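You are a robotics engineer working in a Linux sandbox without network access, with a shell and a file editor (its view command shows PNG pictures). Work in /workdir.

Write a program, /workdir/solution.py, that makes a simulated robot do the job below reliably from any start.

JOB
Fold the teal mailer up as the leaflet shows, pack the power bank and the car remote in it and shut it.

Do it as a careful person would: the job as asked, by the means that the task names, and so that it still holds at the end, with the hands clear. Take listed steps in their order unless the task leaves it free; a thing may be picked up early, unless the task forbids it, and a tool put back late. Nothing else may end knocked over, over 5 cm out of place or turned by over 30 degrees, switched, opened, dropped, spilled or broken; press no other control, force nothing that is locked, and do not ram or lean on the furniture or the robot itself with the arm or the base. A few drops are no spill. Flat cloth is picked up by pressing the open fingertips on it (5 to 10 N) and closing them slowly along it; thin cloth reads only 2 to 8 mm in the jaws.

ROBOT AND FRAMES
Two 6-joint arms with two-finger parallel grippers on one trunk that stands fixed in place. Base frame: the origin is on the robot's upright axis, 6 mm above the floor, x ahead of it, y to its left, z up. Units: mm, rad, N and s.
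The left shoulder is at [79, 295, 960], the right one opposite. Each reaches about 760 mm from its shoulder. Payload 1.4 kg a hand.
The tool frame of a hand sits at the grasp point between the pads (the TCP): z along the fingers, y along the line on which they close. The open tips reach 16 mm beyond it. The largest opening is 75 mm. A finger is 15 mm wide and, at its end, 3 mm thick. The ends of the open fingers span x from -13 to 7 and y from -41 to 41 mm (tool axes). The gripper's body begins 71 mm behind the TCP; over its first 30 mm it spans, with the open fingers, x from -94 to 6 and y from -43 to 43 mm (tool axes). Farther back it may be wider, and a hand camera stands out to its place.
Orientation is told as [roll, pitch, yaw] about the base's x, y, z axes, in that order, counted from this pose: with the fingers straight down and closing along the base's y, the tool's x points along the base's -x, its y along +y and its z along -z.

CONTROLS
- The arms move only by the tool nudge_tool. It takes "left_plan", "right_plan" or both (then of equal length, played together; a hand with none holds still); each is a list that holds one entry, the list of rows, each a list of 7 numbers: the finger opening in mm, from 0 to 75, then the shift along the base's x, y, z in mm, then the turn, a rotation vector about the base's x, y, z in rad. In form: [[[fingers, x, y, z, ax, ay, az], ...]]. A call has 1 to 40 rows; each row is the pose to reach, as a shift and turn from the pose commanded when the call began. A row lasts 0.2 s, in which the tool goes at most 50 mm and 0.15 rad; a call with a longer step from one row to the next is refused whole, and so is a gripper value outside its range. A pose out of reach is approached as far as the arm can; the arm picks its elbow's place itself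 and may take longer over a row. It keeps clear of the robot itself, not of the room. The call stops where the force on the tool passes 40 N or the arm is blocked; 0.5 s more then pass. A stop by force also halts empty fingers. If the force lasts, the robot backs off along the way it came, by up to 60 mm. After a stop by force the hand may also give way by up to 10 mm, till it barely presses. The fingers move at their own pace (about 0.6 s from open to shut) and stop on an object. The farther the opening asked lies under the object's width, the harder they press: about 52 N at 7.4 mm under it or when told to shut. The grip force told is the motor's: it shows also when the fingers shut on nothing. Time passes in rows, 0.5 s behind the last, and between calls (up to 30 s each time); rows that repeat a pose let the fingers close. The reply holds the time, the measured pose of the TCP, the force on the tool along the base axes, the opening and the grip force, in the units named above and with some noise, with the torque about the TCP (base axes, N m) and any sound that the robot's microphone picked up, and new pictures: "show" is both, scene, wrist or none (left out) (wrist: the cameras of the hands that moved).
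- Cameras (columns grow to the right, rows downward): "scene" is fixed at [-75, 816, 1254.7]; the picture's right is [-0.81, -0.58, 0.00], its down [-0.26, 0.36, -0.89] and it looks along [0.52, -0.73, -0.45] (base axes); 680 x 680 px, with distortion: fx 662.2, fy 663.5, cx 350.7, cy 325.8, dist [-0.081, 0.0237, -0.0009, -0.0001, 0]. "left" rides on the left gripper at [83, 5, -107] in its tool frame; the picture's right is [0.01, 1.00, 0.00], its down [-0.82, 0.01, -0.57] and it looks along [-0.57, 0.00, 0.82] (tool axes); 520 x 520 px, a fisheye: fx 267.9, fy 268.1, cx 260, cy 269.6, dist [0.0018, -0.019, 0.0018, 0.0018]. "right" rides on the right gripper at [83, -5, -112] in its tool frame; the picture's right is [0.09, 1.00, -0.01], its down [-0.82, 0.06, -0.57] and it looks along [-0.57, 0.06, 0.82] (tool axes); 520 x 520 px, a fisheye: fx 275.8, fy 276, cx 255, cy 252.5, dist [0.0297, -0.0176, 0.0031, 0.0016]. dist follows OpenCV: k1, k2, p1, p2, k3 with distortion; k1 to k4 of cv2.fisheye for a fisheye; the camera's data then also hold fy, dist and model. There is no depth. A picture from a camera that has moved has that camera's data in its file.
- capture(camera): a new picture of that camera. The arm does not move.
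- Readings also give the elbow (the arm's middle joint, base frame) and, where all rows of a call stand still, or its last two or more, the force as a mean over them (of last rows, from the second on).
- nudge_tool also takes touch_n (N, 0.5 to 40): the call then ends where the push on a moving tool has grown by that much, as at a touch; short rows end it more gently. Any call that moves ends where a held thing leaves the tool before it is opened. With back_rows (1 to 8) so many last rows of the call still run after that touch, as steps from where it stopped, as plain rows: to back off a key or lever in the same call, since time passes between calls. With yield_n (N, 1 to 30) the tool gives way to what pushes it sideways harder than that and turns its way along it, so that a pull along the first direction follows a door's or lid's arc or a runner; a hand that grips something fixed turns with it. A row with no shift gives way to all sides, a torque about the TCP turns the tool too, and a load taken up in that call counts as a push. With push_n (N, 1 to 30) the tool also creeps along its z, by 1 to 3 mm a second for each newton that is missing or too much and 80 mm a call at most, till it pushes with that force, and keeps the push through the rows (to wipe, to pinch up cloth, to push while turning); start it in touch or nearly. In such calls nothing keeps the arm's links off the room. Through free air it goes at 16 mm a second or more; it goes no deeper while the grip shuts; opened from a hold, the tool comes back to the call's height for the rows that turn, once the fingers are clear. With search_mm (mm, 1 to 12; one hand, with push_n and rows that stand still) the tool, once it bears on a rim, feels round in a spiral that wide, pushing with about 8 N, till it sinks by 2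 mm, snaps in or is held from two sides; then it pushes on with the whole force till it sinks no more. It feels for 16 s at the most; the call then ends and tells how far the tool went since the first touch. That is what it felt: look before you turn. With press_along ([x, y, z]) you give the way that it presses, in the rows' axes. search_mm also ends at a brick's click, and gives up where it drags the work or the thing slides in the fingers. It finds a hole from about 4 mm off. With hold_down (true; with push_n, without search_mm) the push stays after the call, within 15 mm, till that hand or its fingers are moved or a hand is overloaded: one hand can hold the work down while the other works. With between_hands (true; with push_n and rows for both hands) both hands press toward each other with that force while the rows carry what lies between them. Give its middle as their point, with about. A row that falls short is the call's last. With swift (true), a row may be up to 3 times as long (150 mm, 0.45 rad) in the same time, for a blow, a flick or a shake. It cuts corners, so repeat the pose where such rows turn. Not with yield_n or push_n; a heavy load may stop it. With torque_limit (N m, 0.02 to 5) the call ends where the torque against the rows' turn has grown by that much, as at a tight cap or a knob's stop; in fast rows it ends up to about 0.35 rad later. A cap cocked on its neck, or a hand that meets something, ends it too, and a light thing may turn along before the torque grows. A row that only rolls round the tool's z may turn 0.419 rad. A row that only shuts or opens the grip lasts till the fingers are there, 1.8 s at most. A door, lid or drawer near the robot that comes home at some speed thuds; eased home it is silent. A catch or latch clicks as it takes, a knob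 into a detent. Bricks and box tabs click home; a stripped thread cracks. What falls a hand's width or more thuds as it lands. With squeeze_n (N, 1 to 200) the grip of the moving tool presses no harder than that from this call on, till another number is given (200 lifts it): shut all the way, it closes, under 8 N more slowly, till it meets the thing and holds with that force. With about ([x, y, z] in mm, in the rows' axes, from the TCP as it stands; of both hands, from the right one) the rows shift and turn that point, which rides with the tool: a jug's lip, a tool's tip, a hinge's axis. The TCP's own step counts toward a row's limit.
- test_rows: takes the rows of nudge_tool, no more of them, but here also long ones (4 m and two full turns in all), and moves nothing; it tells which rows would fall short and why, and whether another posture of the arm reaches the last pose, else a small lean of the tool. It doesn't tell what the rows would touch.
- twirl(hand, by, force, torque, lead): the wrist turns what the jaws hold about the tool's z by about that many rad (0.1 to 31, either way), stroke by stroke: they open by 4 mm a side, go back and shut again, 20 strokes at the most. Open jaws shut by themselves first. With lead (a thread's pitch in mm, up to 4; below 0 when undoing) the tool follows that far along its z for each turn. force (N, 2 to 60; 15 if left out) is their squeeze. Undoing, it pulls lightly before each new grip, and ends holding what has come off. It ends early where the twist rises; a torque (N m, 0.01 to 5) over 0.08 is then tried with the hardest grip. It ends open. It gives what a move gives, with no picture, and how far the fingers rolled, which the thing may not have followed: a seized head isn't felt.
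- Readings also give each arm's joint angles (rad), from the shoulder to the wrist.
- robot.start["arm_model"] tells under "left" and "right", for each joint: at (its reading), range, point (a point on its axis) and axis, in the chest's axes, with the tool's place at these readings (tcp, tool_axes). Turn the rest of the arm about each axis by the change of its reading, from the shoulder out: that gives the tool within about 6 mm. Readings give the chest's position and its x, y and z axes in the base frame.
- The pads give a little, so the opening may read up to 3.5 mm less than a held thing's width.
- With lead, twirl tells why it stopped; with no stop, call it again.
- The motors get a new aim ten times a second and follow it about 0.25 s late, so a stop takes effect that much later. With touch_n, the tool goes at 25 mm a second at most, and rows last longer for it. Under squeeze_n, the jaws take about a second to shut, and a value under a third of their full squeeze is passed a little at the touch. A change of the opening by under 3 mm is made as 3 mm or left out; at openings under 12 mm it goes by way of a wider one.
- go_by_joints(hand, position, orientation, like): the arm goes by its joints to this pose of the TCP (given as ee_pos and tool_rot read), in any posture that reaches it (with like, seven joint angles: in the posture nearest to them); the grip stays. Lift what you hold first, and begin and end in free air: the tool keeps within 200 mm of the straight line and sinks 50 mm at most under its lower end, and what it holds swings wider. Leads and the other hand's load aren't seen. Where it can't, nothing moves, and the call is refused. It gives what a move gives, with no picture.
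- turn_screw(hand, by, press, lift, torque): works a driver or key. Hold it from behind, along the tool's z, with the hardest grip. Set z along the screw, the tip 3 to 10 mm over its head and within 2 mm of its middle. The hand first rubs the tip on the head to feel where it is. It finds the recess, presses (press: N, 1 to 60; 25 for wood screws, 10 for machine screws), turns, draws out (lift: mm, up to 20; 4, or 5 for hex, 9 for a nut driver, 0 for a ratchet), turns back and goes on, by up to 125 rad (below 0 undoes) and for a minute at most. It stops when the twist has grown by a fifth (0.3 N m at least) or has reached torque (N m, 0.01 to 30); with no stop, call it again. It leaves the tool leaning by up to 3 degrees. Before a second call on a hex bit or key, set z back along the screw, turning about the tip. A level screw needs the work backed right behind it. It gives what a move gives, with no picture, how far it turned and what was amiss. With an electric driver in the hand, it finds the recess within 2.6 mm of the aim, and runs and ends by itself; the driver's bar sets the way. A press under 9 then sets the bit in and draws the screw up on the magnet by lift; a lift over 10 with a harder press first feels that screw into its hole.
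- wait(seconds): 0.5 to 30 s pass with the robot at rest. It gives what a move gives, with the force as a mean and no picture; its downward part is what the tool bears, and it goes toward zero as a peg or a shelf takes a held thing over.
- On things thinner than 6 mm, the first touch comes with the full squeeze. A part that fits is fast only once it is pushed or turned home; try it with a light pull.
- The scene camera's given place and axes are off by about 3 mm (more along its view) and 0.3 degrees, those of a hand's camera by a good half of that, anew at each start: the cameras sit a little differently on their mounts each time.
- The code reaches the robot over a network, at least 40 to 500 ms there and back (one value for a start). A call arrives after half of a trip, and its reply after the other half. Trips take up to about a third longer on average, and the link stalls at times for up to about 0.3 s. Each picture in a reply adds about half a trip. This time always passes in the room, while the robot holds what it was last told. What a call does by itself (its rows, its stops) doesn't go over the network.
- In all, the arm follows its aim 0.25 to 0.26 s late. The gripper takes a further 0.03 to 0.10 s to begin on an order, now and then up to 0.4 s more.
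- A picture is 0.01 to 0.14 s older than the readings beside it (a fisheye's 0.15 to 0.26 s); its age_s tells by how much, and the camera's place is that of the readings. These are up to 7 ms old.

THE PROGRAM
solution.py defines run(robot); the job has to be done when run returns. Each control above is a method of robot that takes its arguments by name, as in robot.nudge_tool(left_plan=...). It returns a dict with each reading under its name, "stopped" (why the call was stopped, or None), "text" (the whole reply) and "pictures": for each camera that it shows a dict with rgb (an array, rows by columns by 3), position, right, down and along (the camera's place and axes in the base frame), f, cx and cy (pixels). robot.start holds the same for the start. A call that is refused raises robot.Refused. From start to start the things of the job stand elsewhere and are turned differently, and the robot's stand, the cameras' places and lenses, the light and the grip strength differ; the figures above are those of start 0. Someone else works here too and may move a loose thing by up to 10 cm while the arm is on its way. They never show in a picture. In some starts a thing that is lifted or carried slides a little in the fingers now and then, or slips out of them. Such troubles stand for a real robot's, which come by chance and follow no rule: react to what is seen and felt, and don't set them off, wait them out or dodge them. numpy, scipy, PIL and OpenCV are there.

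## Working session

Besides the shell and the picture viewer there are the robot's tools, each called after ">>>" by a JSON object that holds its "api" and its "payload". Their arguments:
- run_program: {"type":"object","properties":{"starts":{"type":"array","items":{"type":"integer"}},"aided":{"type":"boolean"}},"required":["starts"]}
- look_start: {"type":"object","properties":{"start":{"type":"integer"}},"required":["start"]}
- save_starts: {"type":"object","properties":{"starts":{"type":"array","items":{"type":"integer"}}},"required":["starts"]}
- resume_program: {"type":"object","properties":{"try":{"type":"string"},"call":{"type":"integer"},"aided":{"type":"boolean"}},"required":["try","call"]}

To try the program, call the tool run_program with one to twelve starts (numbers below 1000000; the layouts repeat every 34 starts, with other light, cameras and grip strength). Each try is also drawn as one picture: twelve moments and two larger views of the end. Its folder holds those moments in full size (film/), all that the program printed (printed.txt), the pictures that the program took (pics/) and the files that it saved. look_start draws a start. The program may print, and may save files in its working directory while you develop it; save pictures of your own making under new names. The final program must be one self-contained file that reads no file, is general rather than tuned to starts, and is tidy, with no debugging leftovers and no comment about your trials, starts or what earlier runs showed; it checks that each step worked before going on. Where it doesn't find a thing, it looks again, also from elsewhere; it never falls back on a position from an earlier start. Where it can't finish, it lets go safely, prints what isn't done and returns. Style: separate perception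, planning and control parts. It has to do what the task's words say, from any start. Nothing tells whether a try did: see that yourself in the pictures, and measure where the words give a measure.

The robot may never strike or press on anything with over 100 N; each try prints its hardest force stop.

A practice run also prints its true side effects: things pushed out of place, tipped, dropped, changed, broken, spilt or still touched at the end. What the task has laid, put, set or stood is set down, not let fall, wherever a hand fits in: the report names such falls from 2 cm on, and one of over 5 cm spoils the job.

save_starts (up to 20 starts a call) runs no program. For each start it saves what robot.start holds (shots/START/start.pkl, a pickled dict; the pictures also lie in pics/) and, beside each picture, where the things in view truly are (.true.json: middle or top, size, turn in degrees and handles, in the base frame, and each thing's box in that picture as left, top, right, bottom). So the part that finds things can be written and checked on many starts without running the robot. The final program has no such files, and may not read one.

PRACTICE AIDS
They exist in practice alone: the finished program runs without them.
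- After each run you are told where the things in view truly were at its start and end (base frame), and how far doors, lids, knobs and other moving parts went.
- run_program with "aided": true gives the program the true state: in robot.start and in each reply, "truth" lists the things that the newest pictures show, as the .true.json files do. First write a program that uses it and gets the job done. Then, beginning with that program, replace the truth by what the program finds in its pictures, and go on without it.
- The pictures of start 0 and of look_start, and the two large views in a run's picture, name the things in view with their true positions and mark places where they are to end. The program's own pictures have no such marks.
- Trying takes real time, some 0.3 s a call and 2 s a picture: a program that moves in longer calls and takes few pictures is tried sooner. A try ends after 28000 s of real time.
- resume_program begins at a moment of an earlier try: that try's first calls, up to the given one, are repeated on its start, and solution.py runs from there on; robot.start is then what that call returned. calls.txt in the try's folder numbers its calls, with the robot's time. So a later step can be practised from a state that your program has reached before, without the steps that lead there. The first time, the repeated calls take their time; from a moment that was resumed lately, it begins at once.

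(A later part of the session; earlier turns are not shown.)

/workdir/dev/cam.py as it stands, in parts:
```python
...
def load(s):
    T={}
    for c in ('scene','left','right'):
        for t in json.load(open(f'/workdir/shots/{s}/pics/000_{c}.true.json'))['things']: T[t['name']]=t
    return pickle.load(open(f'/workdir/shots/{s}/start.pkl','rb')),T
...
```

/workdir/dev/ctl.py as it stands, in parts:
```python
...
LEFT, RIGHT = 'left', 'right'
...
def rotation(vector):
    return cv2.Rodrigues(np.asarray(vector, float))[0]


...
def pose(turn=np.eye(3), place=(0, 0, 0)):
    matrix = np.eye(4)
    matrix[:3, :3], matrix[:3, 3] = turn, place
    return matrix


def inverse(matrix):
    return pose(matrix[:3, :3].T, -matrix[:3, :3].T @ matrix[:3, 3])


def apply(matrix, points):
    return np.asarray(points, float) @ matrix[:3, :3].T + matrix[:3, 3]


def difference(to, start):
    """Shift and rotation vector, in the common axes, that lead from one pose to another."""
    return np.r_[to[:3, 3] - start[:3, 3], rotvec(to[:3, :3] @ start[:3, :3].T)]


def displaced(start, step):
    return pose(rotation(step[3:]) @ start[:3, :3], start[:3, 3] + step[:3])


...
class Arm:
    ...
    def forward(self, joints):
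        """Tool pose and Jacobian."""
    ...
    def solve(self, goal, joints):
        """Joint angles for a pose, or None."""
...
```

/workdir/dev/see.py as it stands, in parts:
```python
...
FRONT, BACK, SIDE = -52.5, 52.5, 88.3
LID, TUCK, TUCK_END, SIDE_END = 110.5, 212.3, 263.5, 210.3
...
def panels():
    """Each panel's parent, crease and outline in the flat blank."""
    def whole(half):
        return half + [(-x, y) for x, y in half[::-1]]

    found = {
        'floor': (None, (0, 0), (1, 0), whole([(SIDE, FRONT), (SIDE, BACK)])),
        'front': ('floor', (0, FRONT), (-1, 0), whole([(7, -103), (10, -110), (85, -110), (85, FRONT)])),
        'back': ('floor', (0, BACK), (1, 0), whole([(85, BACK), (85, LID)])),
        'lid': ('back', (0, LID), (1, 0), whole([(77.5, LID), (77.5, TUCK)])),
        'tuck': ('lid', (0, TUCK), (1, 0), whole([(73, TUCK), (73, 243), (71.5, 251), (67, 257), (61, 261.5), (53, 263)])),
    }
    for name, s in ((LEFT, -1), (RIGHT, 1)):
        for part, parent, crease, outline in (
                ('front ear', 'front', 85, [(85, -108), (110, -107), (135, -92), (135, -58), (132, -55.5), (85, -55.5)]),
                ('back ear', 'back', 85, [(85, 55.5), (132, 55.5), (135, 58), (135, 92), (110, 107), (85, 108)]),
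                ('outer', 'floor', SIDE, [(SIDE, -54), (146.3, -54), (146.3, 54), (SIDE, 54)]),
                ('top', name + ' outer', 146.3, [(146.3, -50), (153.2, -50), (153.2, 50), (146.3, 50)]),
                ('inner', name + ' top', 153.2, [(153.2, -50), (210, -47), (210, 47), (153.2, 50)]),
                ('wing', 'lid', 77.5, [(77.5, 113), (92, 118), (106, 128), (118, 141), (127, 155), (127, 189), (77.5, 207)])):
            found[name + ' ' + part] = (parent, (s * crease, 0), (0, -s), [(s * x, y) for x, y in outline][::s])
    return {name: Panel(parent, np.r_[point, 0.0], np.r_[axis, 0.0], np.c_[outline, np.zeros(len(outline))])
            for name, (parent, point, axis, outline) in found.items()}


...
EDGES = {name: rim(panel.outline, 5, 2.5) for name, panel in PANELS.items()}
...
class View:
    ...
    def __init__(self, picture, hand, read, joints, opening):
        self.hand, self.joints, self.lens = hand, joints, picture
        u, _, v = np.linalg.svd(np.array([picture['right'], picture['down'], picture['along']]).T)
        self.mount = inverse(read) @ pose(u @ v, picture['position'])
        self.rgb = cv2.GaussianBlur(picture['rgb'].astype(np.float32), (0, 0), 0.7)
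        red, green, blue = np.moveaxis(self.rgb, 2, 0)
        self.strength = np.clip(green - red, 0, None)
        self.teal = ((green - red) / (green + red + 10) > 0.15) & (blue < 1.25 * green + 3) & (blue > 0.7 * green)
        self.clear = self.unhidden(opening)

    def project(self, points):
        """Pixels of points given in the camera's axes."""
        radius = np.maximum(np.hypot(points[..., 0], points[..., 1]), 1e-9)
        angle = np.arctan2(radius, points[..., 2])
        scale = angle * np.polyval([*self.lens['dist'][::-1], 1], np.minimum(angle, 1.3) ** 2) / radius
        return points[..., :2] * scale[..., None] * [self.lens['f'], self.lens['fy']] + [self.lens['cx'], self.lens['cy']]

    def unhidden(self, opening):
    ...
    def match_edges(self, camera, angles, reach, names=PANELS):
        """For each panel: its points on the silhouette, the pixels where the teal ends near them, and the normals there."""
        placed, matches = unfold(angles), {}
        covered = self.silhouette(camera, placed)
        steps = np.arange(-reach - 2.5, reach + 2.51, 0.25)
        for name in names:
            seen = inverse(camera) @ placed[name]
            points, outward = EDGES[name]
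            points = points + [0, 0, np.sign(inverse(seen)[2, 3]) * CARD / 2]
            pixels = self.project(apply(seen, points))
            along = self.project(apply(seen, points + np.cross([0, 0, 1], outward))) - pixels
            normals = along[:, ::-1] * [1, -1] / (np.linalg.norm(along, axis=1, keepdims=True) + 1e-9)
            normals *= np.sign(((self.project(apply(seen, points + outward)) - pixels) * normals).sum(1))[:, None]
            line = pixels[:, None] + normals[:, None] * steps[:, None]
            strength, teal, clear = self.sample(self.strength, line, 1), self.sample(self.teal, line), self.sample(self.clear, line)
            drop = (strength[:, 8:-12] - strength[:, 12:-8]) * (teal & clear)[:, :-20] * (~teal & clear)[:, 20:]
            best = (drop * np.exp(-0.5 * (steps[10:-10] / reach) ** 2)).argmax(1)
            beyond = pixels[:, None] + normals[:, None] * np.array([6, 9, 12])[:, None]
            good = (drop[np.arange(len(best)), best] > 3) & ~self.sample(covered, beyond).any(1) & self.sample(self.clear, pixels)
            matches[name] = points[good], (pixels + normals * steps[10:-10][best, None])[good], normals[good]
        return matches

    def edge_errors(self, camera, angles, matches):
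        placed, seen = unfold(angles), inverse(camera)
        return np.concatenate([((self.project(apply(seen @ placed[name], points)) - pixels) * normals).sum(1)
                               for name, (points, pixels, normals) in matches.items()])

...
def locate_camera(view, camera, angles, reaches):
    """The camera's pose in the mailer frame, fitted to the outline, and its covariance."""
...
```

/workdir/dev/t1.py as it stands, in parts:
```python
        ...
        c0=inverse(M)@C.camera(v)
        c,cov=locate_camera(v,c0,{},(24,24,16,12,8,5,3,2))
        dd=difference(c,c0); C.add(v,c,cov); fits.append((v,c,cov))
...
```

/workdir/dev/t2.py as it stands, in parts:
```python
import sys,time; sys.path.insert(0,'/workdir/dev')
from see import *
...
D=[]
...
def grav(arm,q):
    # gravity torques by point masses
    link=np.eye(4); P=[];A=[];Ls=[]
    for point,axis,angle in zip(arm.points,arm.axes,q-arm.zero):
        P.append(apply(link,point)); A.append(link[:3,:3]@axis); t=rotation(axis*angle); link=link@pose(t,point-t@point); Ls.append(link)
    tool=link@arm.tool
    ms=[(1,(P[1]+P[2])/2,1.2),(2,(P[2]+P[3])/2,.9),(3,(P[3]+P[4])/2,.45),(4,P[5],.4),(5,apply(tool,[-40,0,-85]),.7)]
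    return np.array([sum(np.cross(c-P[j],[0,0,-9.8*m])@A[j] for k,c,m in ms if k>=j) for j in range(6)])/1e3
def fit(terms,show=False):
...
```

View /tmp/a.png

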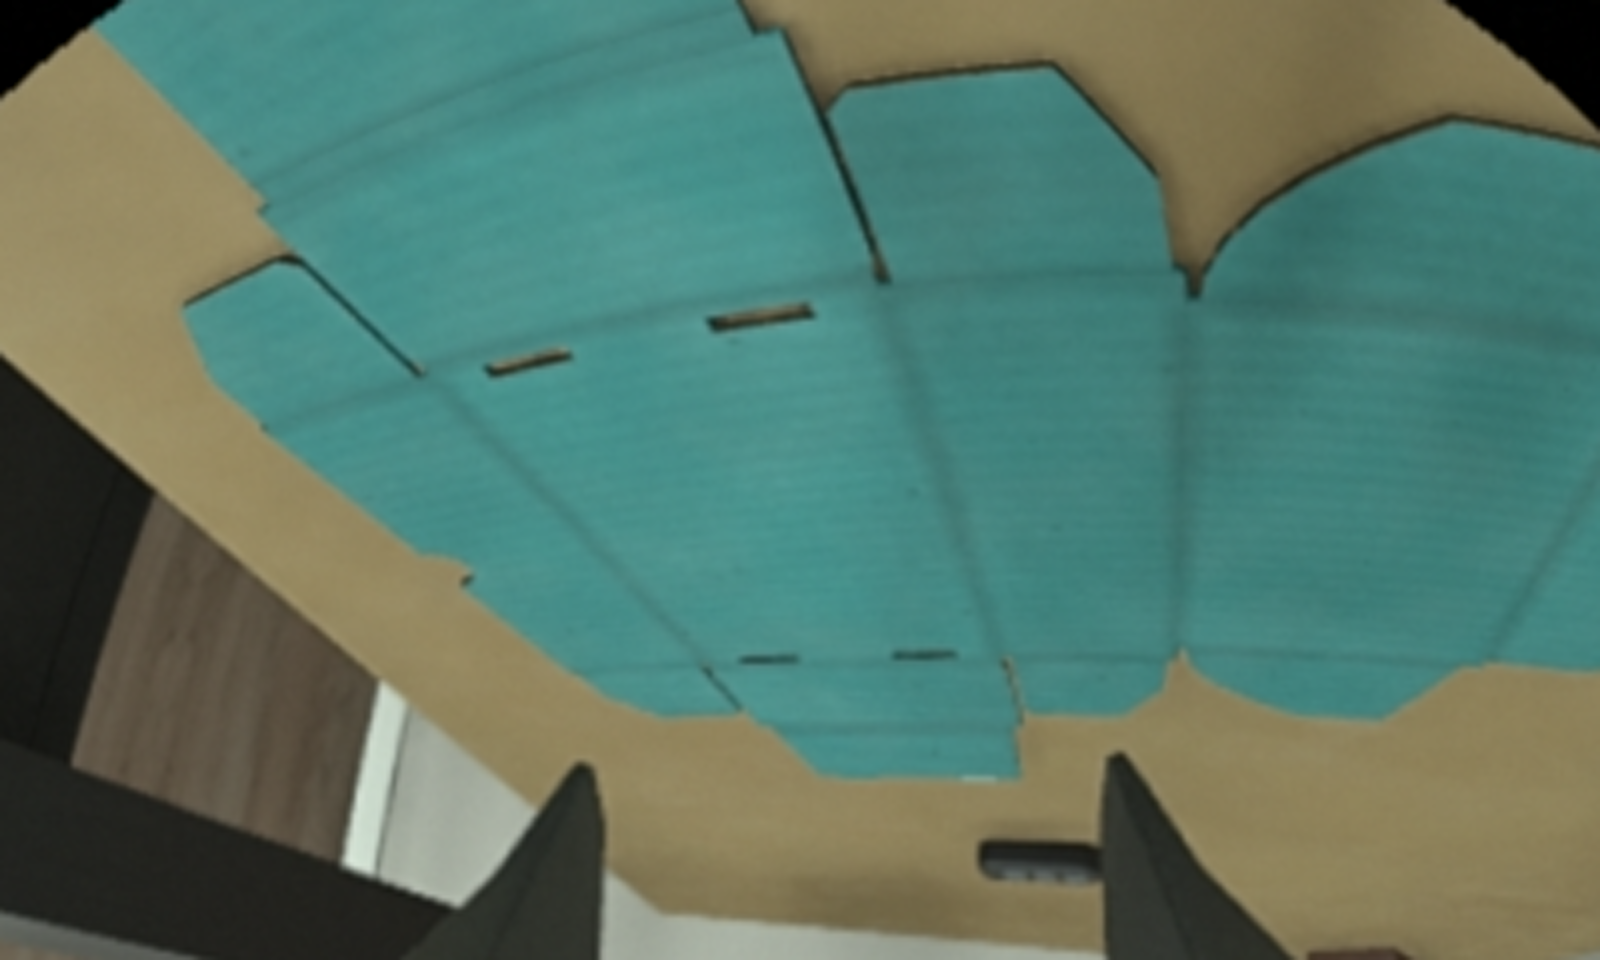

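```bash
cd /workdir && python - <<'E'
s=open('dev/see.py').read()
s=s.replace("self.strength = np.clip(green - red, 0, None)","self.strength = np.clip(green - red, -8, None)")
s=s.replace("""            beyond = pixels""","""            window = np.take_along_axis(strength, best[:, None] + np.arange(21), 1)
            share = (window.mean(1) - window[:, -1]) / np.maximum(window[:, 0] - window[:, -1], 1)
            offset = steps[10:-10][best] + 5.25 * (np.clip(share, 0.2, 0.8) - 0.5)
            beyond = pixels""")
s=s.replace("(pixels + normals * steps[10:-10][best, None])[good]","(pixels + normals * offset[:, None])[good]")
open('dev/see.py','w').write(s)
E
cat > dev/t3.py <<'E'
import sys; sys.path.insert(0,'/workdir/dev')
from t2 import *
from collections import defaultdict
import scipy.sparse as sp
from scipy.sparse.linalg import lsqr
rows=[];keys={};nv=0; J=[]; E=[]
for n,h,arm,M,L in D:
    for v,c,*_ in L:
        c,_=locate_camera(v,c,{},(4,3,3,3)); m=v.match_edges(c,{},3)
        e=v.edge_errors(c,{},m); Jc=np.array([(v.edge_errors(displaced(c,np.eye(6)[k]*1e-4),{},m)-e)*1e4 for k in range(6)]).T
        B=[]
        for name,(P,px,N) in m.items():
            for p,ni,pi in zip(P,N,px):
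                k=np.argmin(np.linalg.norm(EDGES[name][0][:,:2]-p[:2],axis=1)); o=EDGES[name][1][k]
                p0=v.project(apply(inverse(c),p)); sc=(v.project(apply(inverse(c),p+o))-p0)@ni; th=(v.project(apply(inverse(c),p-[0,0,3]))-p0)@ni
                key=(name.replace('left ','').replace('right ',''),float(round(o[0]*np.sign(p[0]+1e-9),1)+0),float(round(o[1],1)+0),int(round(abs(p[0]))),int(round(p[1])))
                b=np.zeros(400); b[keys.setdefault(key,len(keys)+5)]=sc; b[0]=1; b[1]=th>0; b[2:4]=ni; b[4]=(pi-260)@ni/260; B.append(b)
        w=1/np.sqrt(1+(e/.6)**2); Q=np.linalg.qr(Jc*w[:,None])[0]; B=np.array(B)*w[:,None]; e=e*w
        J.append(B-Q@(Q.T@B)); E.append(e-Q@(Q.T@e))
J=np.vstack(J);E=np.concatenate(E); x=np.linalg.solve(J.T@J+np.eye(400)*.1,-J.T@E)
print(x[:5],np.median(abs(E)),np.median(abs(E+J@x)))
g=defaultdict(list)
for k in sorted(keys): g[k[:3]].append('(%d,%d)%.1f'%(*k[3:],x[keys[k]]))
for k in g: print(k,*g[k][::max(1,len(g[k])//6)])
E
python dev/t3.py
```

```text
[-0.45  0.13  0.73  0.72 -0.4 ] 0.2748272105657197 0.08188857198157992
('back', 1.0, 0.0) (85,55)0.9 (85,95)0.2 (85,99)1.9 (85,104)3.2 (85,108)1.3
('back ear', 0.0, 1.0) (87,108)0.4 (91,108)0.2 (94,108)0.0 (98,108)-0.1 (101,107)-0.1 (104,107)-0.2 (108,107)-0.3
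('back ear', 0.5, 0.9) (112,106)-1.0 (116,104)-0.9 (119,102)-0.9 (122,100)-0.8 (126,97)-0.7 (129,95)-0.6 (133,93)-0.7
('back ear', 1.0, 0.0) (135,60)-1.9 (135,65)-1.6 (135,69)-1.6 (135,73)-1.6 (135,77)-1.6 (135,81)-1.6 (135,85)-1.6 (135,90)-1.6
('front', -0.9, -0.4) (8,-106)-1.0 (8,-105)-0.9 (9,-108)-1.0
('front', 0.0, -1.0) (2,-103)-2.6 (17,-110)0.4 (30,-110)0.4 (43,-110)0.4 (56,-110)0.4 (69,-110)0.4 (82,-110)0.2
('front', 1.0, 0.0) (85,-108)1.4 (85,-103)3.4 (85,-99)2.4 (85,-94)0.9 (85,-90)0.2 (85,-55)0.5
('front ear', -1.0, 0.0) (85,-106)2.5
('front ear', 0.0, -1.0) (87,-108)0.7 (91,-108)0.3 (94,-108)0.1 (98,-108)0.1 (101,-107)0.0 (104,-107)-0.1 (108,-107)-0.2
('front ear', 0.5, -0.9) (112,-106)-0.8 (116,-104)-0.7 (119,-102)-0.6 (122,-100)-0.6 (126,-97)-0.5 (129,-95)-0.4 (133,-93)-0.5
('front ear', 1.0, 0.0) (135,-90)-1.6 (135,-85)-1.5 (135,-81)-1.5 (135,-77)-1.5 (135,-73)-1.5 (135,-69)-1.5 (135,-65)-1.5 (135,-60)-1.7
('inner', 0.1, -1.0) (156,-50)-0.2 (164,-49)-0.2 (173,-49)-0.1 (182,-48)-0.1 (190,-48)-0.2 (199,-48)-0.2 (208,-47)-0.3
('inner', 0.1, 1.0) (156,50)-0.5 (164,49)-0.4 (173,49)-0.4 (182,48)-0.4 (190,48)-0.5 (199,48)-0.4 (208,47)-0.6
('inner', 1.0, 0.0) (210,-44)-1.0 (210,-30)0.7 (210,-16)-0.4 (210,-2)-0.8 (210,12)-0.8 (210,26)0.7 (210,40)-0.6
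('lid', 0.0, 1.0) (52,212)0.2 (56,212)0.2 (61,212)1.3 (66,212)2.6 (70,212)1.7 (75,212)0.5
('lid', 1.0, 0.0) (78,113)0.7 (78,118)2.3 (78,122)0.2 (78,178)0.1 (78,182)0.3 (78,187)1.4 (78,191)2.0 (78,196)3.4 (78,201)2.5 (78,205)1.2 (78,210)0.1
('outer', 0.0, -1.0) (117,-54)0.2 (122,-54)1.3 (126,-54)0.3 (131,-54)0.4 (135,-54)0.2 (139,-54)0.1 (144,-54)0.0
('outer', 0.0, 1.0) (122,54)0.6 (126,54)-0.2 (131,54)-0.2 (135,54)-0.1 (139,54)-0.2 (144,54)-0.2
('outer', 1.0, 0.0) (146,-52)0.6 (146,-47)2.3 (146,-42)2.2 (146,-37)1.0 (146,37)0.2 (146,42)1.2 (146,47)1.9 (146,52)0.7
('top', 1.0, 0.0) (153,-48)1.2 (153,-43)2.6 (153,-38)0.9 (153,38)0.3 (153,43)1.3 (153,48)1.0
('tuck', 0.0, 1.0) (0,263)1.0 (9,263)1.0 (18,263)1.0 (28,263)1.0 (37,263)1.0 (46,263)0.9
('tuck', 0.2, 1.0) (55,263)0.5 (57,262)0.4 (59,262)0.3
('tuck', 1.0, 0.0) (73,215)0.0 (73,218)-0.2 (73,222)-0.2 (73,226)-0.2 (73,229)-0.2 (73,233)-0.2 (73,237)-0.2 (73,240)-0.3
('tuck', 1.0, 0.2) (72,247)-0.4 (72,249)-0.5 (73,245)-0.4
('wing', 0.3, -0.9) (85,116)0.9 (87,116)1.0 (90,117)0.8
('wing', 0.3, 0.9) (80,206)-0.6 (88,203)-1.0 (96,200)-0.9 (104,197)-0.8 (112,194)-0.7 (121,191)-0.7
('wing', 0.6, -0.8) (94,119)0.6 (97,121)0.7 (99,123)0.7 (101,125)0.6 (104,127)0.3
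('wing', 0.7, -0.7) (108,130)-0.2 (110,132)-0.2 (112,134)-0.3 (114,137)-0.6 (116,139)-0.8
('wing', 0.8, -0.5) (119,143)-1.2 (121,146)-1.1 (122,148)-1.2 (124,150)-1.2 (126,153)-1.3
('wing', 1.0, 0.0) (127,158)-1.1 (127,162)-0.8 (127,166)-0.8 (127,170)-0.8 (127,174)-0.8 (127,178)-0.8 (127,182)-0.8 (127,186)-0.9
```

```bash
cd /workdir && python - <<'E'
s=open('dev/see.py').read()
s=s.replace("whole([(7, -103), (10, -110), (85, -110), (85, FRONT)])","whole([(3, -101), (7, -103.5), (9.2, -106.6), (10, -110.5), (85, -110.5), (85, FRONT)])")
s=s.replace("[(73, TUCK), (73, 243), (71.5, 251), (67, 257), (61, 261.5), (53, 263)]","[(72.8, TUCK), (72.8, 243), (71, 251), (67, 257.5), (61, 262), (53, 264)]")
s=s.replace("[(85, -108), (110, -107), (135, -92), (135, -58), (132, -55.5), (85, -55.5)]","[(85, -108.5), (109, -106.8), (133.5, -92.2), (133.5, -58), (131, -55.5), (85, -55.5)]")
s=s.replace("[(85, 55.5), (132, 55.5), (135, 58), (135, 92), (110, 107), (85, 108)]","[(85, 55.5), (131, 55.5), (133.5, 58), (133.5, 92.2), (109, 106.8), (85, 108.5)]")
s=s.replace("[(153.2, -50), (210, -47), (210, 47), (153.2, 50)]","[(153.2, -49.7), (209.2, -46.7), (209.2, 46.7), (153.2, 49.7)]")
s=s.replace("[(77.5, 113), (92, 118), (106, 128), (118, 141), (127, 155), (127, 189), (77.5, 207)]","[(77.5, 112.5), (92, 117.2), (106, 127.6), (117.3, 141.6), (126.2, 156.3), (126.2, 188.6), (77.5, 205.9)]")
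s=s.replace("+ [self.lens['cx'], self.lens['cy']]\n","+ [self.lens['cx'], self.lens['cy']] + 0.7\n")
s=s.replace("np.clip(share, 0.2, 0.8) - 0.5)","np.clip(share, 0.2, 0.8) - 0.425)")
s=s.replace("np.array([6, 9, 12])","np.array([3, 6, 9, 12])")
open('dev/see.py','w').write(s)
s=open('dev/t3.py').read()
s=s.replace("len(keys)+5","len(keys)+14").replace("b[2:4]=ni; b[4]=(pi-260)@ni/260","i=2+3*(2*(n>0)+(h==LEFT)); b[i:i+2]=ni; b[i+2]=(pi-260)@ni/260").replace("x[:5]","x[:14]")
open('dev/t3.py','w').write(s)
s=open('dev/t1.py').read()
s=s.replace("(24,24,16,12,8,5,3,2)","(24,24,16,12,8,5,3,3,2)")
open('dev/t1.py','w').write(s)
E
python dev/t1.py runs/027_start0 >/dev/null & python dev/t1.py runs/027_start27 >/dev/null; wait; python dev/t3.py | head -1; python - <<'E'
import sys; sys.path.insert(0,'/workdir/dev')
from t2 import *
for t in ([],['g'],['g','b'],['g','lag'],['g','sg'],['g','s']): fit(t,True)
E
```

```text
[ 0.06  0.15 -0.64  0.65 -0.37  0.98  0.3  -0.21  0.78 -0.46 -0.57 -1.12 -0.54 -0.08] 0.11863871918430441 0.08362408488010875
[] 27 left cost 169 tip rms 2.11 [-0.89  0.78  0.05  2.29  0.44  3.87] [-0.73  0.26  0.13 -1.3   0.86  1.02]
[] 27 right cost 118 tip rms 1.63 [-0.18 -0.04  0.5  -0.69 -0.06 -0.2 ] [ 2.08  0.59 -0.26 -1.69  0.24 -0.15]
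[] 0 left cost 126 tip rms 1.26 [ 0.05  0.39  0.01  3.34  0.44 -3.4 ] [-0.44  1.21  0.33 -1.93  0.97  0.9 ]
[] 0 right cost 136 tip rms 1.52 [-0.38  0.1   0.6  -1.23  0.2   3.9 ] [-0.13  1.41 -0.34 -1.48 -0.48 -0.19]
['g'] 27 left cost 151 tip rms 1.97 [-0.89 -0.2  -0.12  2.36  0.45  3.89] [-0.7  -0.2   0.28 -1.15  0.97  1.1 ] [ 0.    0.32  0.01  2.57 -0.17 -0.01]
['g'] 27 right cost 105 tip rms 1.52 [-0.17 -0.95  0.16 -0.64 -0.04 -0.22] [ 2.18  0.23 -0.13 -1.66  0.26 -0.13] [0.   0.29 0.31 1.93 0.53 0.05]
['g'] 0 left cost 113 tip rms 0.98 [ 0.01  0.35 -0.43  3.31  0.44 -3.41] [-0.43  0.98  0.44 -1.93  0.96  0.87] [0.   0.01 0.28 1.8  0.28 0.1 ]
['g'] 0 right cost 117 tip rms 1.31 [-0.3  -1.21  0.47 -1.21  0.22  3.88] [-0.1   1.22 -0.26 -1.47 -0.42 -0.16] [0.   0.44 0.31 2.02 0.44 0.04]
['g', 'b'] 27 left cost 121 tip rms 1.9 [-0.92 -0.07  0.48  2.29  0.41  4.  ] [-0.73 -0.17  0.28 -1.13  0.73  0.88] [-0.    0.23 -0.34  2.02 -0.71 -0.01] [-0.23  0.06 -0.45 -0.47 -0.66 -0.94]
['g', 'b'] 27 right cost 82 tip rms 1.01 [-0.13 -0.9  -0.35 -0.67 -0.04 -0.24] [ 2.15  0.52 -0.29 -1.73  0.3  -0.09] [-0.    0.34  0.64  1.74  0.86  0.03] [-0.34 -0.56 -0.26  0.    0.17 -0.06]
['g', 'b'] 0 left cost 101 tip rms 0.76 [-0.09  0.66 -0.61  3.32  0.42 -3.39] [-0.45  1.03  0.39 -1.81  0.74  0.73] [-0.   -0.07  0.31  1.5   0.23  0.03] [-0.4   0.13  0.05 -0.1  -0.46 -0.22]
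['g', 'b'] 0 right cost 103 tip rms 1.27 [-0.27 -1.65  0.46 -1.28  0.26  3.92] [-0.14  1.23 -0.27 -1.31 -0.43 -0.15] [-0.    0.63  0.4   1.98 -0.1   0.01] [-0.04 -0.48 -0.04 -0.01 -0.34 -0.1 ]
['g', 'lag'] 27 left cost 135 tip rms 1.39 [-0.89 -0.07  0.07  2.39  0.45  3.85] [-0.64 -0.15  0.22 -1.32  1.14  1.27] [-0.    0.29 -0.16  2.18  0.37  0.01] [ 0.31  0.15 -0.41 -0.5   0.54  0.18]
['g', 'lag'] 27 right cost 87 tip rms 1.57 [-0.13 -1.36 -0.13 -0.66  0.02 -0.13] [ 2.07  0.29 -0.15 -1.71  0.37 -0.03] [0.   0.45 0.62 1.88 0.9  0.07] [ 0.13 -0.74 -0.18  0.02  0.25  0.32]
['g', 'lag'] 0 left cost 105 tip rms 0.88 [ 0.02  0.47 -0.44  3.35  0.47 -3.39] [-0.47  0.99  0.4  -2.02  0.88  0.84] [-0.   -0.02  0.28  1.6   0.44  0.07] [-0.33  0.1   0.04 -0.2   0.03  0.04]
['g', 'lag'] 0 right cost 111 tip rms 1.15 [-0.29 -1.41  0.5  -1.25  0.25  3.9 ] [-0.05  1.24 -0.21 -1.47 -0.36 -0.13] [-0.    0.5   0.4   2.13  0.24  0.04] [ 0.13 -0.29 -0.34 -0.15 -0.09  0.31]
['g', 'sg'] 27 left cost 146 tip rms 1.89 [-0.88 -0.23  0.43  2.08  0.46  3.91] [-0.7  -0.29  0.29 -1.11  0.97  1.1 ] [-0.    0.31 -0.41  1.73  0.06 -0.01] [-0.   -0.01  0.01  1.29 -0.09 -0.1 ]
['g', 'sg'] 27 right cost 101 tip rms 1.37 [-0.18 -0.95  0.7  -0.8  -0.05 -0.2 ] [ 2.19  0.12 -0.11 -1.59  0.21 -0.16] [-0.    0.28 -0.11  0.94  0.2   0.05] [ 0.   -0.03  0.02  0.83  0.19  0.6 ]
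['g', 'sg'] 0 left cost 110 tip rms 0.93 [ 0.02  0.44 -0.22  3.22  0.44 -3.42] [-0.43  0.94  0.43 -1.95  0.95  0.87] [-0.   -0.02  0.1   0.98  0.48  0.06] [-0.    0.02 -0.01  0.71 -0.1   0.83]
['g', 'sg'] 0 right cost 114 tip rms 1.41 [-0.29 -1.17  0.73 -1.29  0.21  3.9 ] [-0.11  1.15 -0.25 -1.45 -0.45 -0.18] [0.   0.42 0.09 1.16 0.02 0.03] [ 0.   -0.04  0.03  0.69  0.2   0.39]
['g', 's'] 27 left cost 144 tip rms 1.59 [-0.62  1.12 -0.    2.3   0.46  3.87] [-0.74  0.09  0.06 -1.26  0.92  1.08] [ 0.   -0.21  0.16  2.74  0.05 -0.07] [-0.68  0.56 -0.65 -0.32 -0.01 -0.17]
['g', 's'] 27 right cost 101 tip rms 1.43 [-0.08 -0.3   0.66 -0.77 -0.04 -0.23] [ 2.12  0.35 -0.23 -1.76  0.25 -0.12] [ 0.   -0.02  0.19  2.38  0.12  0.02] [-0.28  0.16 -0.64 -0.18 -0.22 -0.09]
['g', 's'] 0 left cost 110 tip rms 0.95 [ 0.1   0.86 -1.05  3.39  0.44 -3.4 ] [-0.42  1.03  0.39 -1.97  0.98  0.88] [-0.   -0.1   0.55  1.42 -0.    0.  ] [-0.38  0.29  0.18 -0.01 -0.11 -0.11]
['g', 's'] 0 right cost 109 tip rms 1.34 [-0.38 -0.19  1.2  -1.25  0.22  3.85] [-0.12  1.29 -0.31 -1.36 -0.35 -0.11] [-0.   -0.09  0.41  1.91  0.07  0.06] [ 0.44  1.06 -0.72 -0.5  -0.06 -0.03]
```

```bash
cd /workdir && cat > dev/t4.py <<'E'
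import sys; sys.path.insert(0,'/workdir/dev')
from t2 import *
import copy
def fit2(terms,geo,show=True,which=range(4)):
  out=[]
  for n,h,arm,M,L in [D[i] for i in which]:
    G=[grav(arm,v.joints) for v,*_ in L]
    def res(p,raw=False):
        o=[]; a=copy.copy(arm); k=18+6*len(terms)
        if 'axes' in geo: a.axes=arm.axes+p[k:k+18].reshape(6,3)*.005; a.axes/=np.linalg.norm(a.axes,axis=1,keepdims=True); k+=18
        if 'pts' in geo: a.points=arm.points+p[k:k+18].reshape(6,3)*2
        for (v,c,w,mv,lag,_),g in zip(L,G):
            q=v.joints; dq=p[:6]*.05+g*[0,.3,.3,2,1,1]*.004; k=18
            for t in terms:
                dq=dq+p[k:k+6]*(np.sign(mv)*.005 if t=='b' else np.tanh(g*10)*.005 if t=='sg' else (np.sin if t>0 else np.cos)(t*q)*.005); k+=6
            m=inverse(displaced(M,p[12:18]*([3,3,3,.01,.01,.01] if 'base' in geo else [.5,.5,.5,1e-5,1e-5,.008])))@a.forward(q+dq)[0]@v.mount@pose(rotation(p[9:12]*.004),p[6:9]*[2,2,4])
            if raw:
                T=a.forward(q+dq)[0]; o.append(np.degrees(a.solve(T@v.mount@inverse(m)@c@inverse(v.mount),q+dq)-q-dq))
            else: o.append(w@difference(m,c))
        return np.array(o) if raw else np.concatenate(o+[p])
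    s=least_squares(res,np.zeros(18+6*len(terms)+18*len(set(geo)-{'base'})),loss='soft_l1',f_scale=2); out.append(round(s.cost))
    if show:
        for r,l,g in zip(res(s.x,True),L,G): print(r,np.degrees(l[3]).round(),np.degrees(l[0].joints).round())
  print(terms,geo,out)
for t,g in (([],[]),([],['base']),([],['axes']),([],['pts']),(['b'],['base','axes','pts']),([2,-2],[]),([4,-4],[])): fit2(t,g,False)
fit2([],[],True,[0,3])
E
python dev/t4.py
```

```text
[] [] [153, 103, 119, 118]
[] ['base'] [89, 34, 47, 25]
[] ['axes'] [110, 47, 99, 42]
[] ['pts'] [110, 71, 76, 79]
['b'] ['base', 'axes', 'pts'] [49, 18, 30, 17]
[2, -2] [] [124, 90, 106, 103]
[4, -4] [] [132, 89, 104, 106]
[ 0.06  0.78 -1.24  0.76 -0.05  0.18] [ 55.  22. -33.   3.   1.  25.] [34. 25. 79. 68. 91.  4.]
[ 0.11 -0.36  0.78  0.05  0.2   0.38] [  2.  43. -44.  -1.  -1.  -4.] [36. 68. 34. 68. 90.  0.]
[-0.03 -0.28  0.24 -0.14  0.01 -0.13] [-5. -7. 13. -6. -1. 75.] [31. 62. 46. 63. 89. 75.]
[-0.01 -0.05  0.13 -0.08 -0.06 -0.52] [ -2. -28.  74. -81.  -4.   5.] [ 29.  33. 122. -19.  85.  80.]
[ 0.05  0.03  0.43 -0.42  0.13 -0.08] [ 25.  28. -78.  93.  45.   7.] [ 54.  59.  46.  73. 130.  87.]
[ 0.03  1.09 -2.04  1.23  0.15  0.38] [ -5.  10.  -8.  -2.  -0. -75.] [ 49.  71.  36.  71. 130.  12.]
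[-0.37  2.15 -3.6   2.31 -0.02  0.08] [-13. -15.  23.   9. -40. -12.] [36. 56. 59. 80. 90.  0.]
[ 0.06  0.13  0.09 -0.16  0.09 -0.2 ] [ -0. -41.  55. -59.  -0.  -0.] [ 36.  15. 114.  21.  90.  -0.]
[ 0.22 -1.25  2.48 -1.23  0.1   0.4 ] [-13.  56. -78.  50. -40. -12.] [ 23.  70.  38.  70.  50. -12.]
[ 0.16 -0.55  0.76 -0.48  0.07  0.29] [ -5. -10.   8.   2.  -0. -75.] [ 18.  61.  44.  74.  50. -88.]
[-0.34 -0.11  0.39 -0.36 -0.33 -0.64] [ 25. -28.  78. -93.  45.   7.] [ 43.  32. 122. -19.  95. -80.]
[ 0.02  0.39 -0.98  0.59  0.2  -0.05] [ -2.  28. -74.  81.  -4.   5.] [ 41.  61.  47.  61.  91. -75.]
[-0.09  1.94 -3.44  2.05 -0.11  0.03] [ -5. -18.  11.  16.  -1.  75.] [36. 43. 59. 78. 90. -0.]
[ 0.74 -0.49  0.29 -0.12 -0.8   1.1 ] [-57. -40.  52. -13.   0. -21.] [-21.   3. 112.  64.  90. -21.]
[ 0.4  -0.18  0.09  0.03  0.04  0.29] [ 55.  22. -33.   3.   1.  25.] [34. 25. 78. 68. 90.  4.]
[-0.05 -0.12  0.17 -0.05  0.1   0.03] [  6.  26. -11. -16.  -1.  -4.] [40. 51. 67. 52. 90.  0.]
[ 0.23  0.05  0.25 -0.26  0.54  0.31] [  6.  -9.  15.  -6.   1. -74.] [ 45.  43.  81.  47.  91. -74.]
[-0.01  0.21 -0.13 -0.04  0.06 -0.47] [  3. -20.  58. -73.   5.  -5.] [ 48.  22. 139. -26.  96. -79.]
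[ 0.1  -0.13 -0.23  0.17  0.1   0.22] [-29.  20. -63.  88. -46. -12.] [ 19.  42.  77.  62.  50. -91.]
[-0.12 -0.16  0.04  0.14  0.06 -0.16] [ 6.  8. -2. -7. -0. 77.] [ 25.  50.  75.  55.  50. -15.]
[ 0.13 -0.3   0.64 -0.58  0.13  0.36] [ 15.   4. -12.  24.  40.  15.] [40. 54. 63. 79. 90. -0.]
[ 0.01  0.06 -0.11  0.05 -0.03 -0.25] [  0. -53.  67. -59.   0.   0.] [ 40.   1. 129.  20.  90.   0.]
[-0.16  0.05  0.31 -0.22  0.09  0.09] [ 15.  49. -55.  35.  40.  15.] [ 54.  50.  75.  54. 130.  14.]
[ 0.24  0.04  0.72 -0.38  0.29  0.41] [ 6. -8.  2.  7. -0. 76.] [ 60.  42.  77.  61. 130.  90.]
[-0.1  -0.02  0.03 -0.22 -0.23 -0.45] [-29. -20.  63. -88. -46. -12.] [ 31.  22. 140. -27.  84.  79.]
[-0.02 -0.26  0.33 -0.21  0.03  0.1 ] [  3.  20. -58.  73.   5.  -5.] [34. 42. 82. 46. 89. 74.]
[ 0.23 -0.11  0.28 -0.15  0.17  0.45] [  6. -12.  -2.  24.   1. -74.] [39. 30. 80. 70. 90. -0.]
[-0.43  0.05 -0.41  0.29 -0.86 -0.03] [-60. -27.  32.  -5.   0. -21.] [-21.   3. 112.  65.  90. -21.]
[] [] [153, 118]
```

```bash
cd /workdir && sed -i '/^for t,g in/,$d' dev/t4.py && sed -i 's/    if show:/    print("   ",np.degrees(s.x[:6]*.05),s.x[6:12],s.x[12:18],*s.x[18:18+6*len(terms)].reshape(-1,6))\n    if show:/' dev/t4.py && sed -i "s/np.sign(mv)\*.005 if t=='b' else/np.sign(mv)*.005 if t=='b' else g*.004 if t=='g' else/" dev/t4.py && cat >> dev/t4.py <<'E'
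for t,g in (([],['base']),(['b'],['base']),(['b','g','sg'],['base'])): fit2(t,g,False)
E
python dev/t4.py
```

```text
    [-0.87  0.    0.03  2.28 -0.12  4.09] [-0.48  0.05  0.11 -1.17  0.88  0.94] [-3.13  0.17 -0.84 -0.56  1.38  2.27]
    [-0.59 -0.42 -0.03 -0.43 -0.68  0.04] [ 1.77  0.67 -0.18 -1.09  0.65  0.18] [-0.25 -0.29 -0.74  0.66  1.79  0.18]
    [-0.01 -0.35 -0.15  3.6   0.16 -3.32] [-0.28  1.37  0.26 -1.71  0.91  0.78] [-5.14  0.88 -0.08  0.1   1.14  0.98]
    [-0.56 -0.05  0.04 -1.06 -0.46  4.11] [-0.4   1.34 -0.21 -0.96 -0.1   0.15] [ 0.4   0.37 -1.71  0.52  1.89 -0.07]
[] ['base'] [89, 34, 47, 25]
    [-0.86 -0.11  0.2   2.18 -0.05  4.14] [-0.54  0.05  0.12 -1.17  0.76  0.85] [-3.11  0.17 -0.83 -0.45  1.27  2.28] [-0.19 -0.2  -0.46 -0.41 -0.37 -0.59]
    [-0.53 -0.25 -0.2  -0.43 -0.62 -0.02] [ 1.82  0.81 -0.27 -1.17  0.59  0.14] [-0.13 -0.27 -0.83  0.55  1.76  0.26] [-0.34 -0.22 -0.18 -0.02 -0.11 -0.21]
    [-0.11 -0.27 -0.28  3.59  0.12 -3.31] [-0.31  1.36  0.24 -1.66  0.79  0.72] [-4.91  0.79 -0.05 -0.    1.12  1.08] [-0.33 -0.09  0.02 -0.07 -0.19 -0.1 ]
    [-0.54  0.    0.04 -1.13 -0.45  4.1 ] [-0.39  1.29 -0.2  -0.91 -0.15  0.11] [ 0.43  0.38 -1.86  0.48  1.87 -0.05] [-0.03 -0.08 -0.02 -0.02 -0.13 -0.25]
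['b'] ['base'] [74, 24, 38, 22]
    [-0.88 -0.13  0.82  2.06 -0.05  4.15] [-0.55 -0.13  0.18 -1.14  0.73  0.82] [-2.91  0.12 -0.79 -0.53  1.15  2.35] [-0.17 -0.12 -0.35 -0.44 -0.42 -0.58] [-0.   -0.   -0.6  -0.72  0.03  0.02] [-0.   -0.    0.03  0.71 -0.17  0.23]
    [-0.53  0.17 -0.14 -0.6  -0.64  0.01] [ 1.85  0.64 -0.22 -1.27  0.56  0.12] [-0.18 -0.26 -1.43  0.51  1.87  0.22] [-0.34 -0.18 -0.1  -0.02 -0.04 -0.19] [-0.   -0.1  -0.01 -0.76  0.18  0.01] [ 0.    0.01 -0.    0.43  0.32  0.09]
    [-0.09  0.19 -0.19  3.42  0.12 -3.3 ] [-0.31  1.23  0.3  -1.75  0.82  0.74] [-4.99  0.8  -0.65  0.1   1.24  1.07] [-0.33 -0.05  0.02 -0.01 -0.17 -0.08] [ 0.   -0.12 -0.07 -0.4   0.4   0.03] [ 0.    0.01 -0.01  0.41  0.16  0.35]
    [-0.54  0.26  0.14 -1.24 -0.45  4.11] [-0.39  1.24 -0.19 -0.95 -0.15  0.11] [ 0.4   0.37 -2.17  0.44  1.94 -0.07] [-0.04 -0.07  0.02 -0.03 -0.08 -0.23] [-0.   -0.06 -0.08 -0.94  0.01  0.01] [-0.    0.01  0.    0.58  0.24  0.09]
['b', 'g', 'sg'] ['base'] [72, 21, 36, 19]
```

```bash
cd /workdir && python - <<'E'
import sys; sys.path.insert(0,'/workdir/dev')
from t2 import *
for n,h,arm,M,L in D:
    d=np.array([difference(v.mount,L[0][0].mount) for v,*_ in L]); print(d[:,:3].std(0),np.degrees(d[:,3:].std(0)))
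    print(arm.points.round(1).tolist(),arm.axes.round(4).tolist())
print({k:v for k,v in L[0][0].lens.items() if k!='rgb'})
S,T=cam.load(27); print(S['arm_model']['left'],S['chest position'],S['chest axes'])
E
sed -i '/^for t,g in/,$d' dev/t4.py && sed -i 's/\.reshape(-1,6))$/.reshape(-1,6),*s.x[18+6*len(terms):].reshape(-1,3).round(1))/' dev/t4.py && cat >> dev/t4.py <<'E'
for t,g in ((['b'],['base','axes']),(['b'],['base','pts'])): fit2(t,g,False)
E
python dev/t4.py
```

```text
[0.19 0.17 0.14] [0.06 0.04 0.04]
[[60.0, 300.0, 919.1], [76.7, 288.9, 960.0], [152.5, 238.8, 1207.9], [362.6, 99.9, 1220.6], [395.9, 77.9, 1146.9], [363.0, 99.4, 1111.3]] [[0.0, 0.0, -1.0], [0.5516, 0.8341, 0.0], [0.5516, 0.8341, 0.0], [0.5516, 0.8341, 0.0], [0.8341, -0.5516, 0.0053], [-0.002, 0.0067, 1.0]]
[0.14 0.15 0.26] [0.05 0.06 0.06]
[[60.0, -300.0, 919.1], [77.5, -290.3, 960.0], [125.8, -263.8, 1218.2], [345.6, -143.0, 1245.8], [380.3, -124.0, 1171.9], [345.6, -142.8, 1136.5]] [[0.0, 0.0, 1.0], [-0.4817, 0.8763, 0.0], [-0.4817, 0.8763, 0.0], [-0.4817, 0.8763, 0.0], [-0.8763, -0.4817, -0.0014], [-0.001, 0.0049, -1.0]]
[0.29 0.17 0.23] [0.08 0.06 0.06]
[[60.0, 300.0, 919.1], [79.3, 294.7, 960.0], [132.2, 280.4, 1218.2], [375.5, 214.3, 1227.3], [414.1, 203.8, 1153.6], [376.2, 214.2, 1118.0]] [[0.0, 0.0, -1.0], [0.2621, 0.965, 0.0], [0.2621, 0.965, 0.0], [0.2621, 0.965, 0.0], [0.965, -0.2621, 0.0067], [-0.0071, -0.0004, 1.0]]
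[0.13 0.12 0.2 ] [0.05 0.06 0.04]
[[60.0, -300.0, 919.1], [77.4, -309.8, 960.0], [95.0, -319.7, 1223.2], [314.5, -443.6, 1212.9], [349.2, -463.1, 1139.0], [314.7, -444.0, 1103.6]] [[0.0, 0.0, 1.0], [0.4914, 0.8709, 0.0], [0.4914, 0.8709, 0.0], [0.4914, 0.8709, 0.0], [-0.8709, 0.4914, -0.0042], [-0.0001, -0.0086, -1.0]]
{'position': array([ 287.3, -144.4, 1054. ]), 'right': array([-0.58,  0.82,  0.  ]), 'down': array([0.6 , 0.42, 0.68]), 'along': array([ 0.56,  0.39, -0.73]), 'f': 275.8, 'cx': 255.0, 'cy': 252.5, 'fy': 276.0, 'dist': array([ 0.03, -0.02,  0.  ,  0.  ]), 'model': 'fisheye', 'age_s': 0.229}
{'at': [0.58434, 0.35151, 0.0, 1.40883, 1.37602, 1.56626, 0.58224], 'range': [[-2.58309, 3.01942], [-1.53589, 2.05949], [0.0, 0.0], [0.03491, 3.05433], [-1.53589, 1.53589], [0.03491, 3.10669], [-2.05949, 2.05949]], 'point': [[60.0, 300.0, -40.9], [76.7, 288.9, 0.0], [76.7, 288.9, 0.0], [152.5, 238.8, 247.9], [362.6, 99.9, 260.6], [395.9, 77.9, 186.9], [363.0, 99.4, 151.3]], 'axis': [[0.0, 0.0, -1.0], [0.5516, 0.8341, 0.0], [0.0, 0.0, 0.0], [0.5516, 0.8341, 0.0], [0.5516, 0.8341, 0.0], [0.8341, -0.5516, 0.0053], [-0.002, 0.0067, 1.0]], 'slides': [False, False, False, False, False, False, False], 'tcp': [319.3, 98.6, 20.3], 'tool_axes': [[-1.0, 0.0021, -0.002], [0.0021, 1.0, -0.0067], [0.002, -0.0067, -1.0]]} [0.1, -0.0, 960.0] [[1.0, 0.0, 0.0], [0.0, 1.0, 0.0], [0.0, 0.0, 1.0]]
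    [-0.89 -0.28  0.25  2.22  0.19  4.15] [-0.66  0.06  0.12 -0.87 -0.11  0.05] [-2.87  0.15 -0.47 -0.61  1.02  2.19] [-0.2  -0.24 -0.59 -0.43 -0.34 -0.49] [ 0.2 -0.4  0. ] [-0.1  0.1  0. ] [-0.4  0.3  0.4] [-0.5  0.3  0.4] [-0.3 -0.5  0. ] [ 0.3  1.1 -0. ]
    [-0.53 -0.4  -0.2  -0.5  -0.79  0.02] [ 1.84  0.79 -0.28 -1.02  0.25 -0.17] [ 0.07 -0.12 -0.43  0.62  1.47  0.28] [-0.34 -0.25 -0.16 -0.02 -0.1  -0.27] [-0.3 -0.4 -0. ] [-0.3 -0.2 -0. ] [0.3 0.1 0.1] [ 0.4  0.2 -0. ] [-0.1  0.1  0.3] [-0.1 -0.4 -0. ]
    [-0.17 -0.49 -0.27  3.46  0.26 -3.32] [-0.33  1.46  0.12 -0.73  0.11  0.25] [-4.56  0.72  0.6  -0.26  0.86  1.15] [-0.35 -0.1   0.03 -0.05 -0.2  -0.1 ] [ 0.7 -0.5  0. ] [-0.1  0.   0.2] [-0.3  0.1  0.6] [ 0.2 -0.1  0.1] [ 0.   0.1 -0.7] [0.7 0.7 0. ]
    [-0.55 -0.16 -0.03 -1.19 -0.77  4.08] [-0.4   1.3  -0.24 -0.32 -0.29  0.03] [ 0.9   0.63 -0.99  0.55  1.24  0.03] [-0.05 -0.1   0.02  0.   -0.11 -0.31] [-1.1 -0.4 -0. ] [-0.1  0.   0.1] [ 0.2 -0.1 -0.1] [ 0.1 -0.1  0.1] [-0.1 -0.1  0.2] [-0.5 -0.1  0. ]
['b'] ['base', 'axes'] [67, 22, 34, 19]
    [-0.7   0.12 -0.32  2.47 -0.12  4.2 ] [-0.11  0.94 -0.02 -1.    0.91  0.76] [-3.28  0.21 -0.05 -0.57  1.42  2.18] [-0.03  0.   -0.28 -0.28 -0.24 -0.55] [ 1.2 -1.7 -0. ] [-0.4  0.2  0.5] [-0.3  0.2 -0.7] [-0.3  0.2 -0.8] [0.  0.  0.3] [ 0.5  0.6 -0. ]
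    [-0.48 -0.17 -0.44 -0.23 -0.59 -0.02] [ 1.39  0.83 -0.37 -1.13  0.58  0.2 ] [-0.4  -0.53 -0.3   0.48  1.8   0.34] [-0.32 -0.15 -0.03  0.04 -0.13 -0.17] [0.3 0.  0. ] [0.1 0.1 0.4] [-0.1 -0.  -0.2] [-0.5 -0.3 -0.3] [ 0.2 -0.3 -0.2] [-0.1 -0.4 -0. ]
    [-0.16  0.18 -0.83  3.75  0.05 -3.3 ] [-0.26  1.41  0.27 -1.64  0.77  0.68] [-4.44  0.7   0.1  -0.07  1.26  1.18] [-0.34  0.06  0.17 -0.04 -0.19 -0.08] [ 0.5 -0.1 -0. ] [ 0.8 -0.2  0.1] [-0.6  0.1 -0.4] [-0.6  0.1 -0.4] [-0.1 -0.3  0.1] [0.1 0.1 0. ]
    [-0.53 -0.05 -0.37 -0.67 -0.43  4.08] [-0.4   1.16 -0.19 -0.94 -0.15  0.11] [ 0.29  0.23 -1.07  0.47  1.83  0.01] [-0.02 -0.04  0.06 -0.   -0.11 -0.23] [ 0.  -0.1  0. ] [-0.2  0.1  0.5] [-0.2  0.1  0.1] [-0.5  0.3 -0.4] [-0.1 -0.1 -0.3] [-0.1 -0.   0. ]
['b'] ['base', 'pts'] [54, 21, 33, 20]
```

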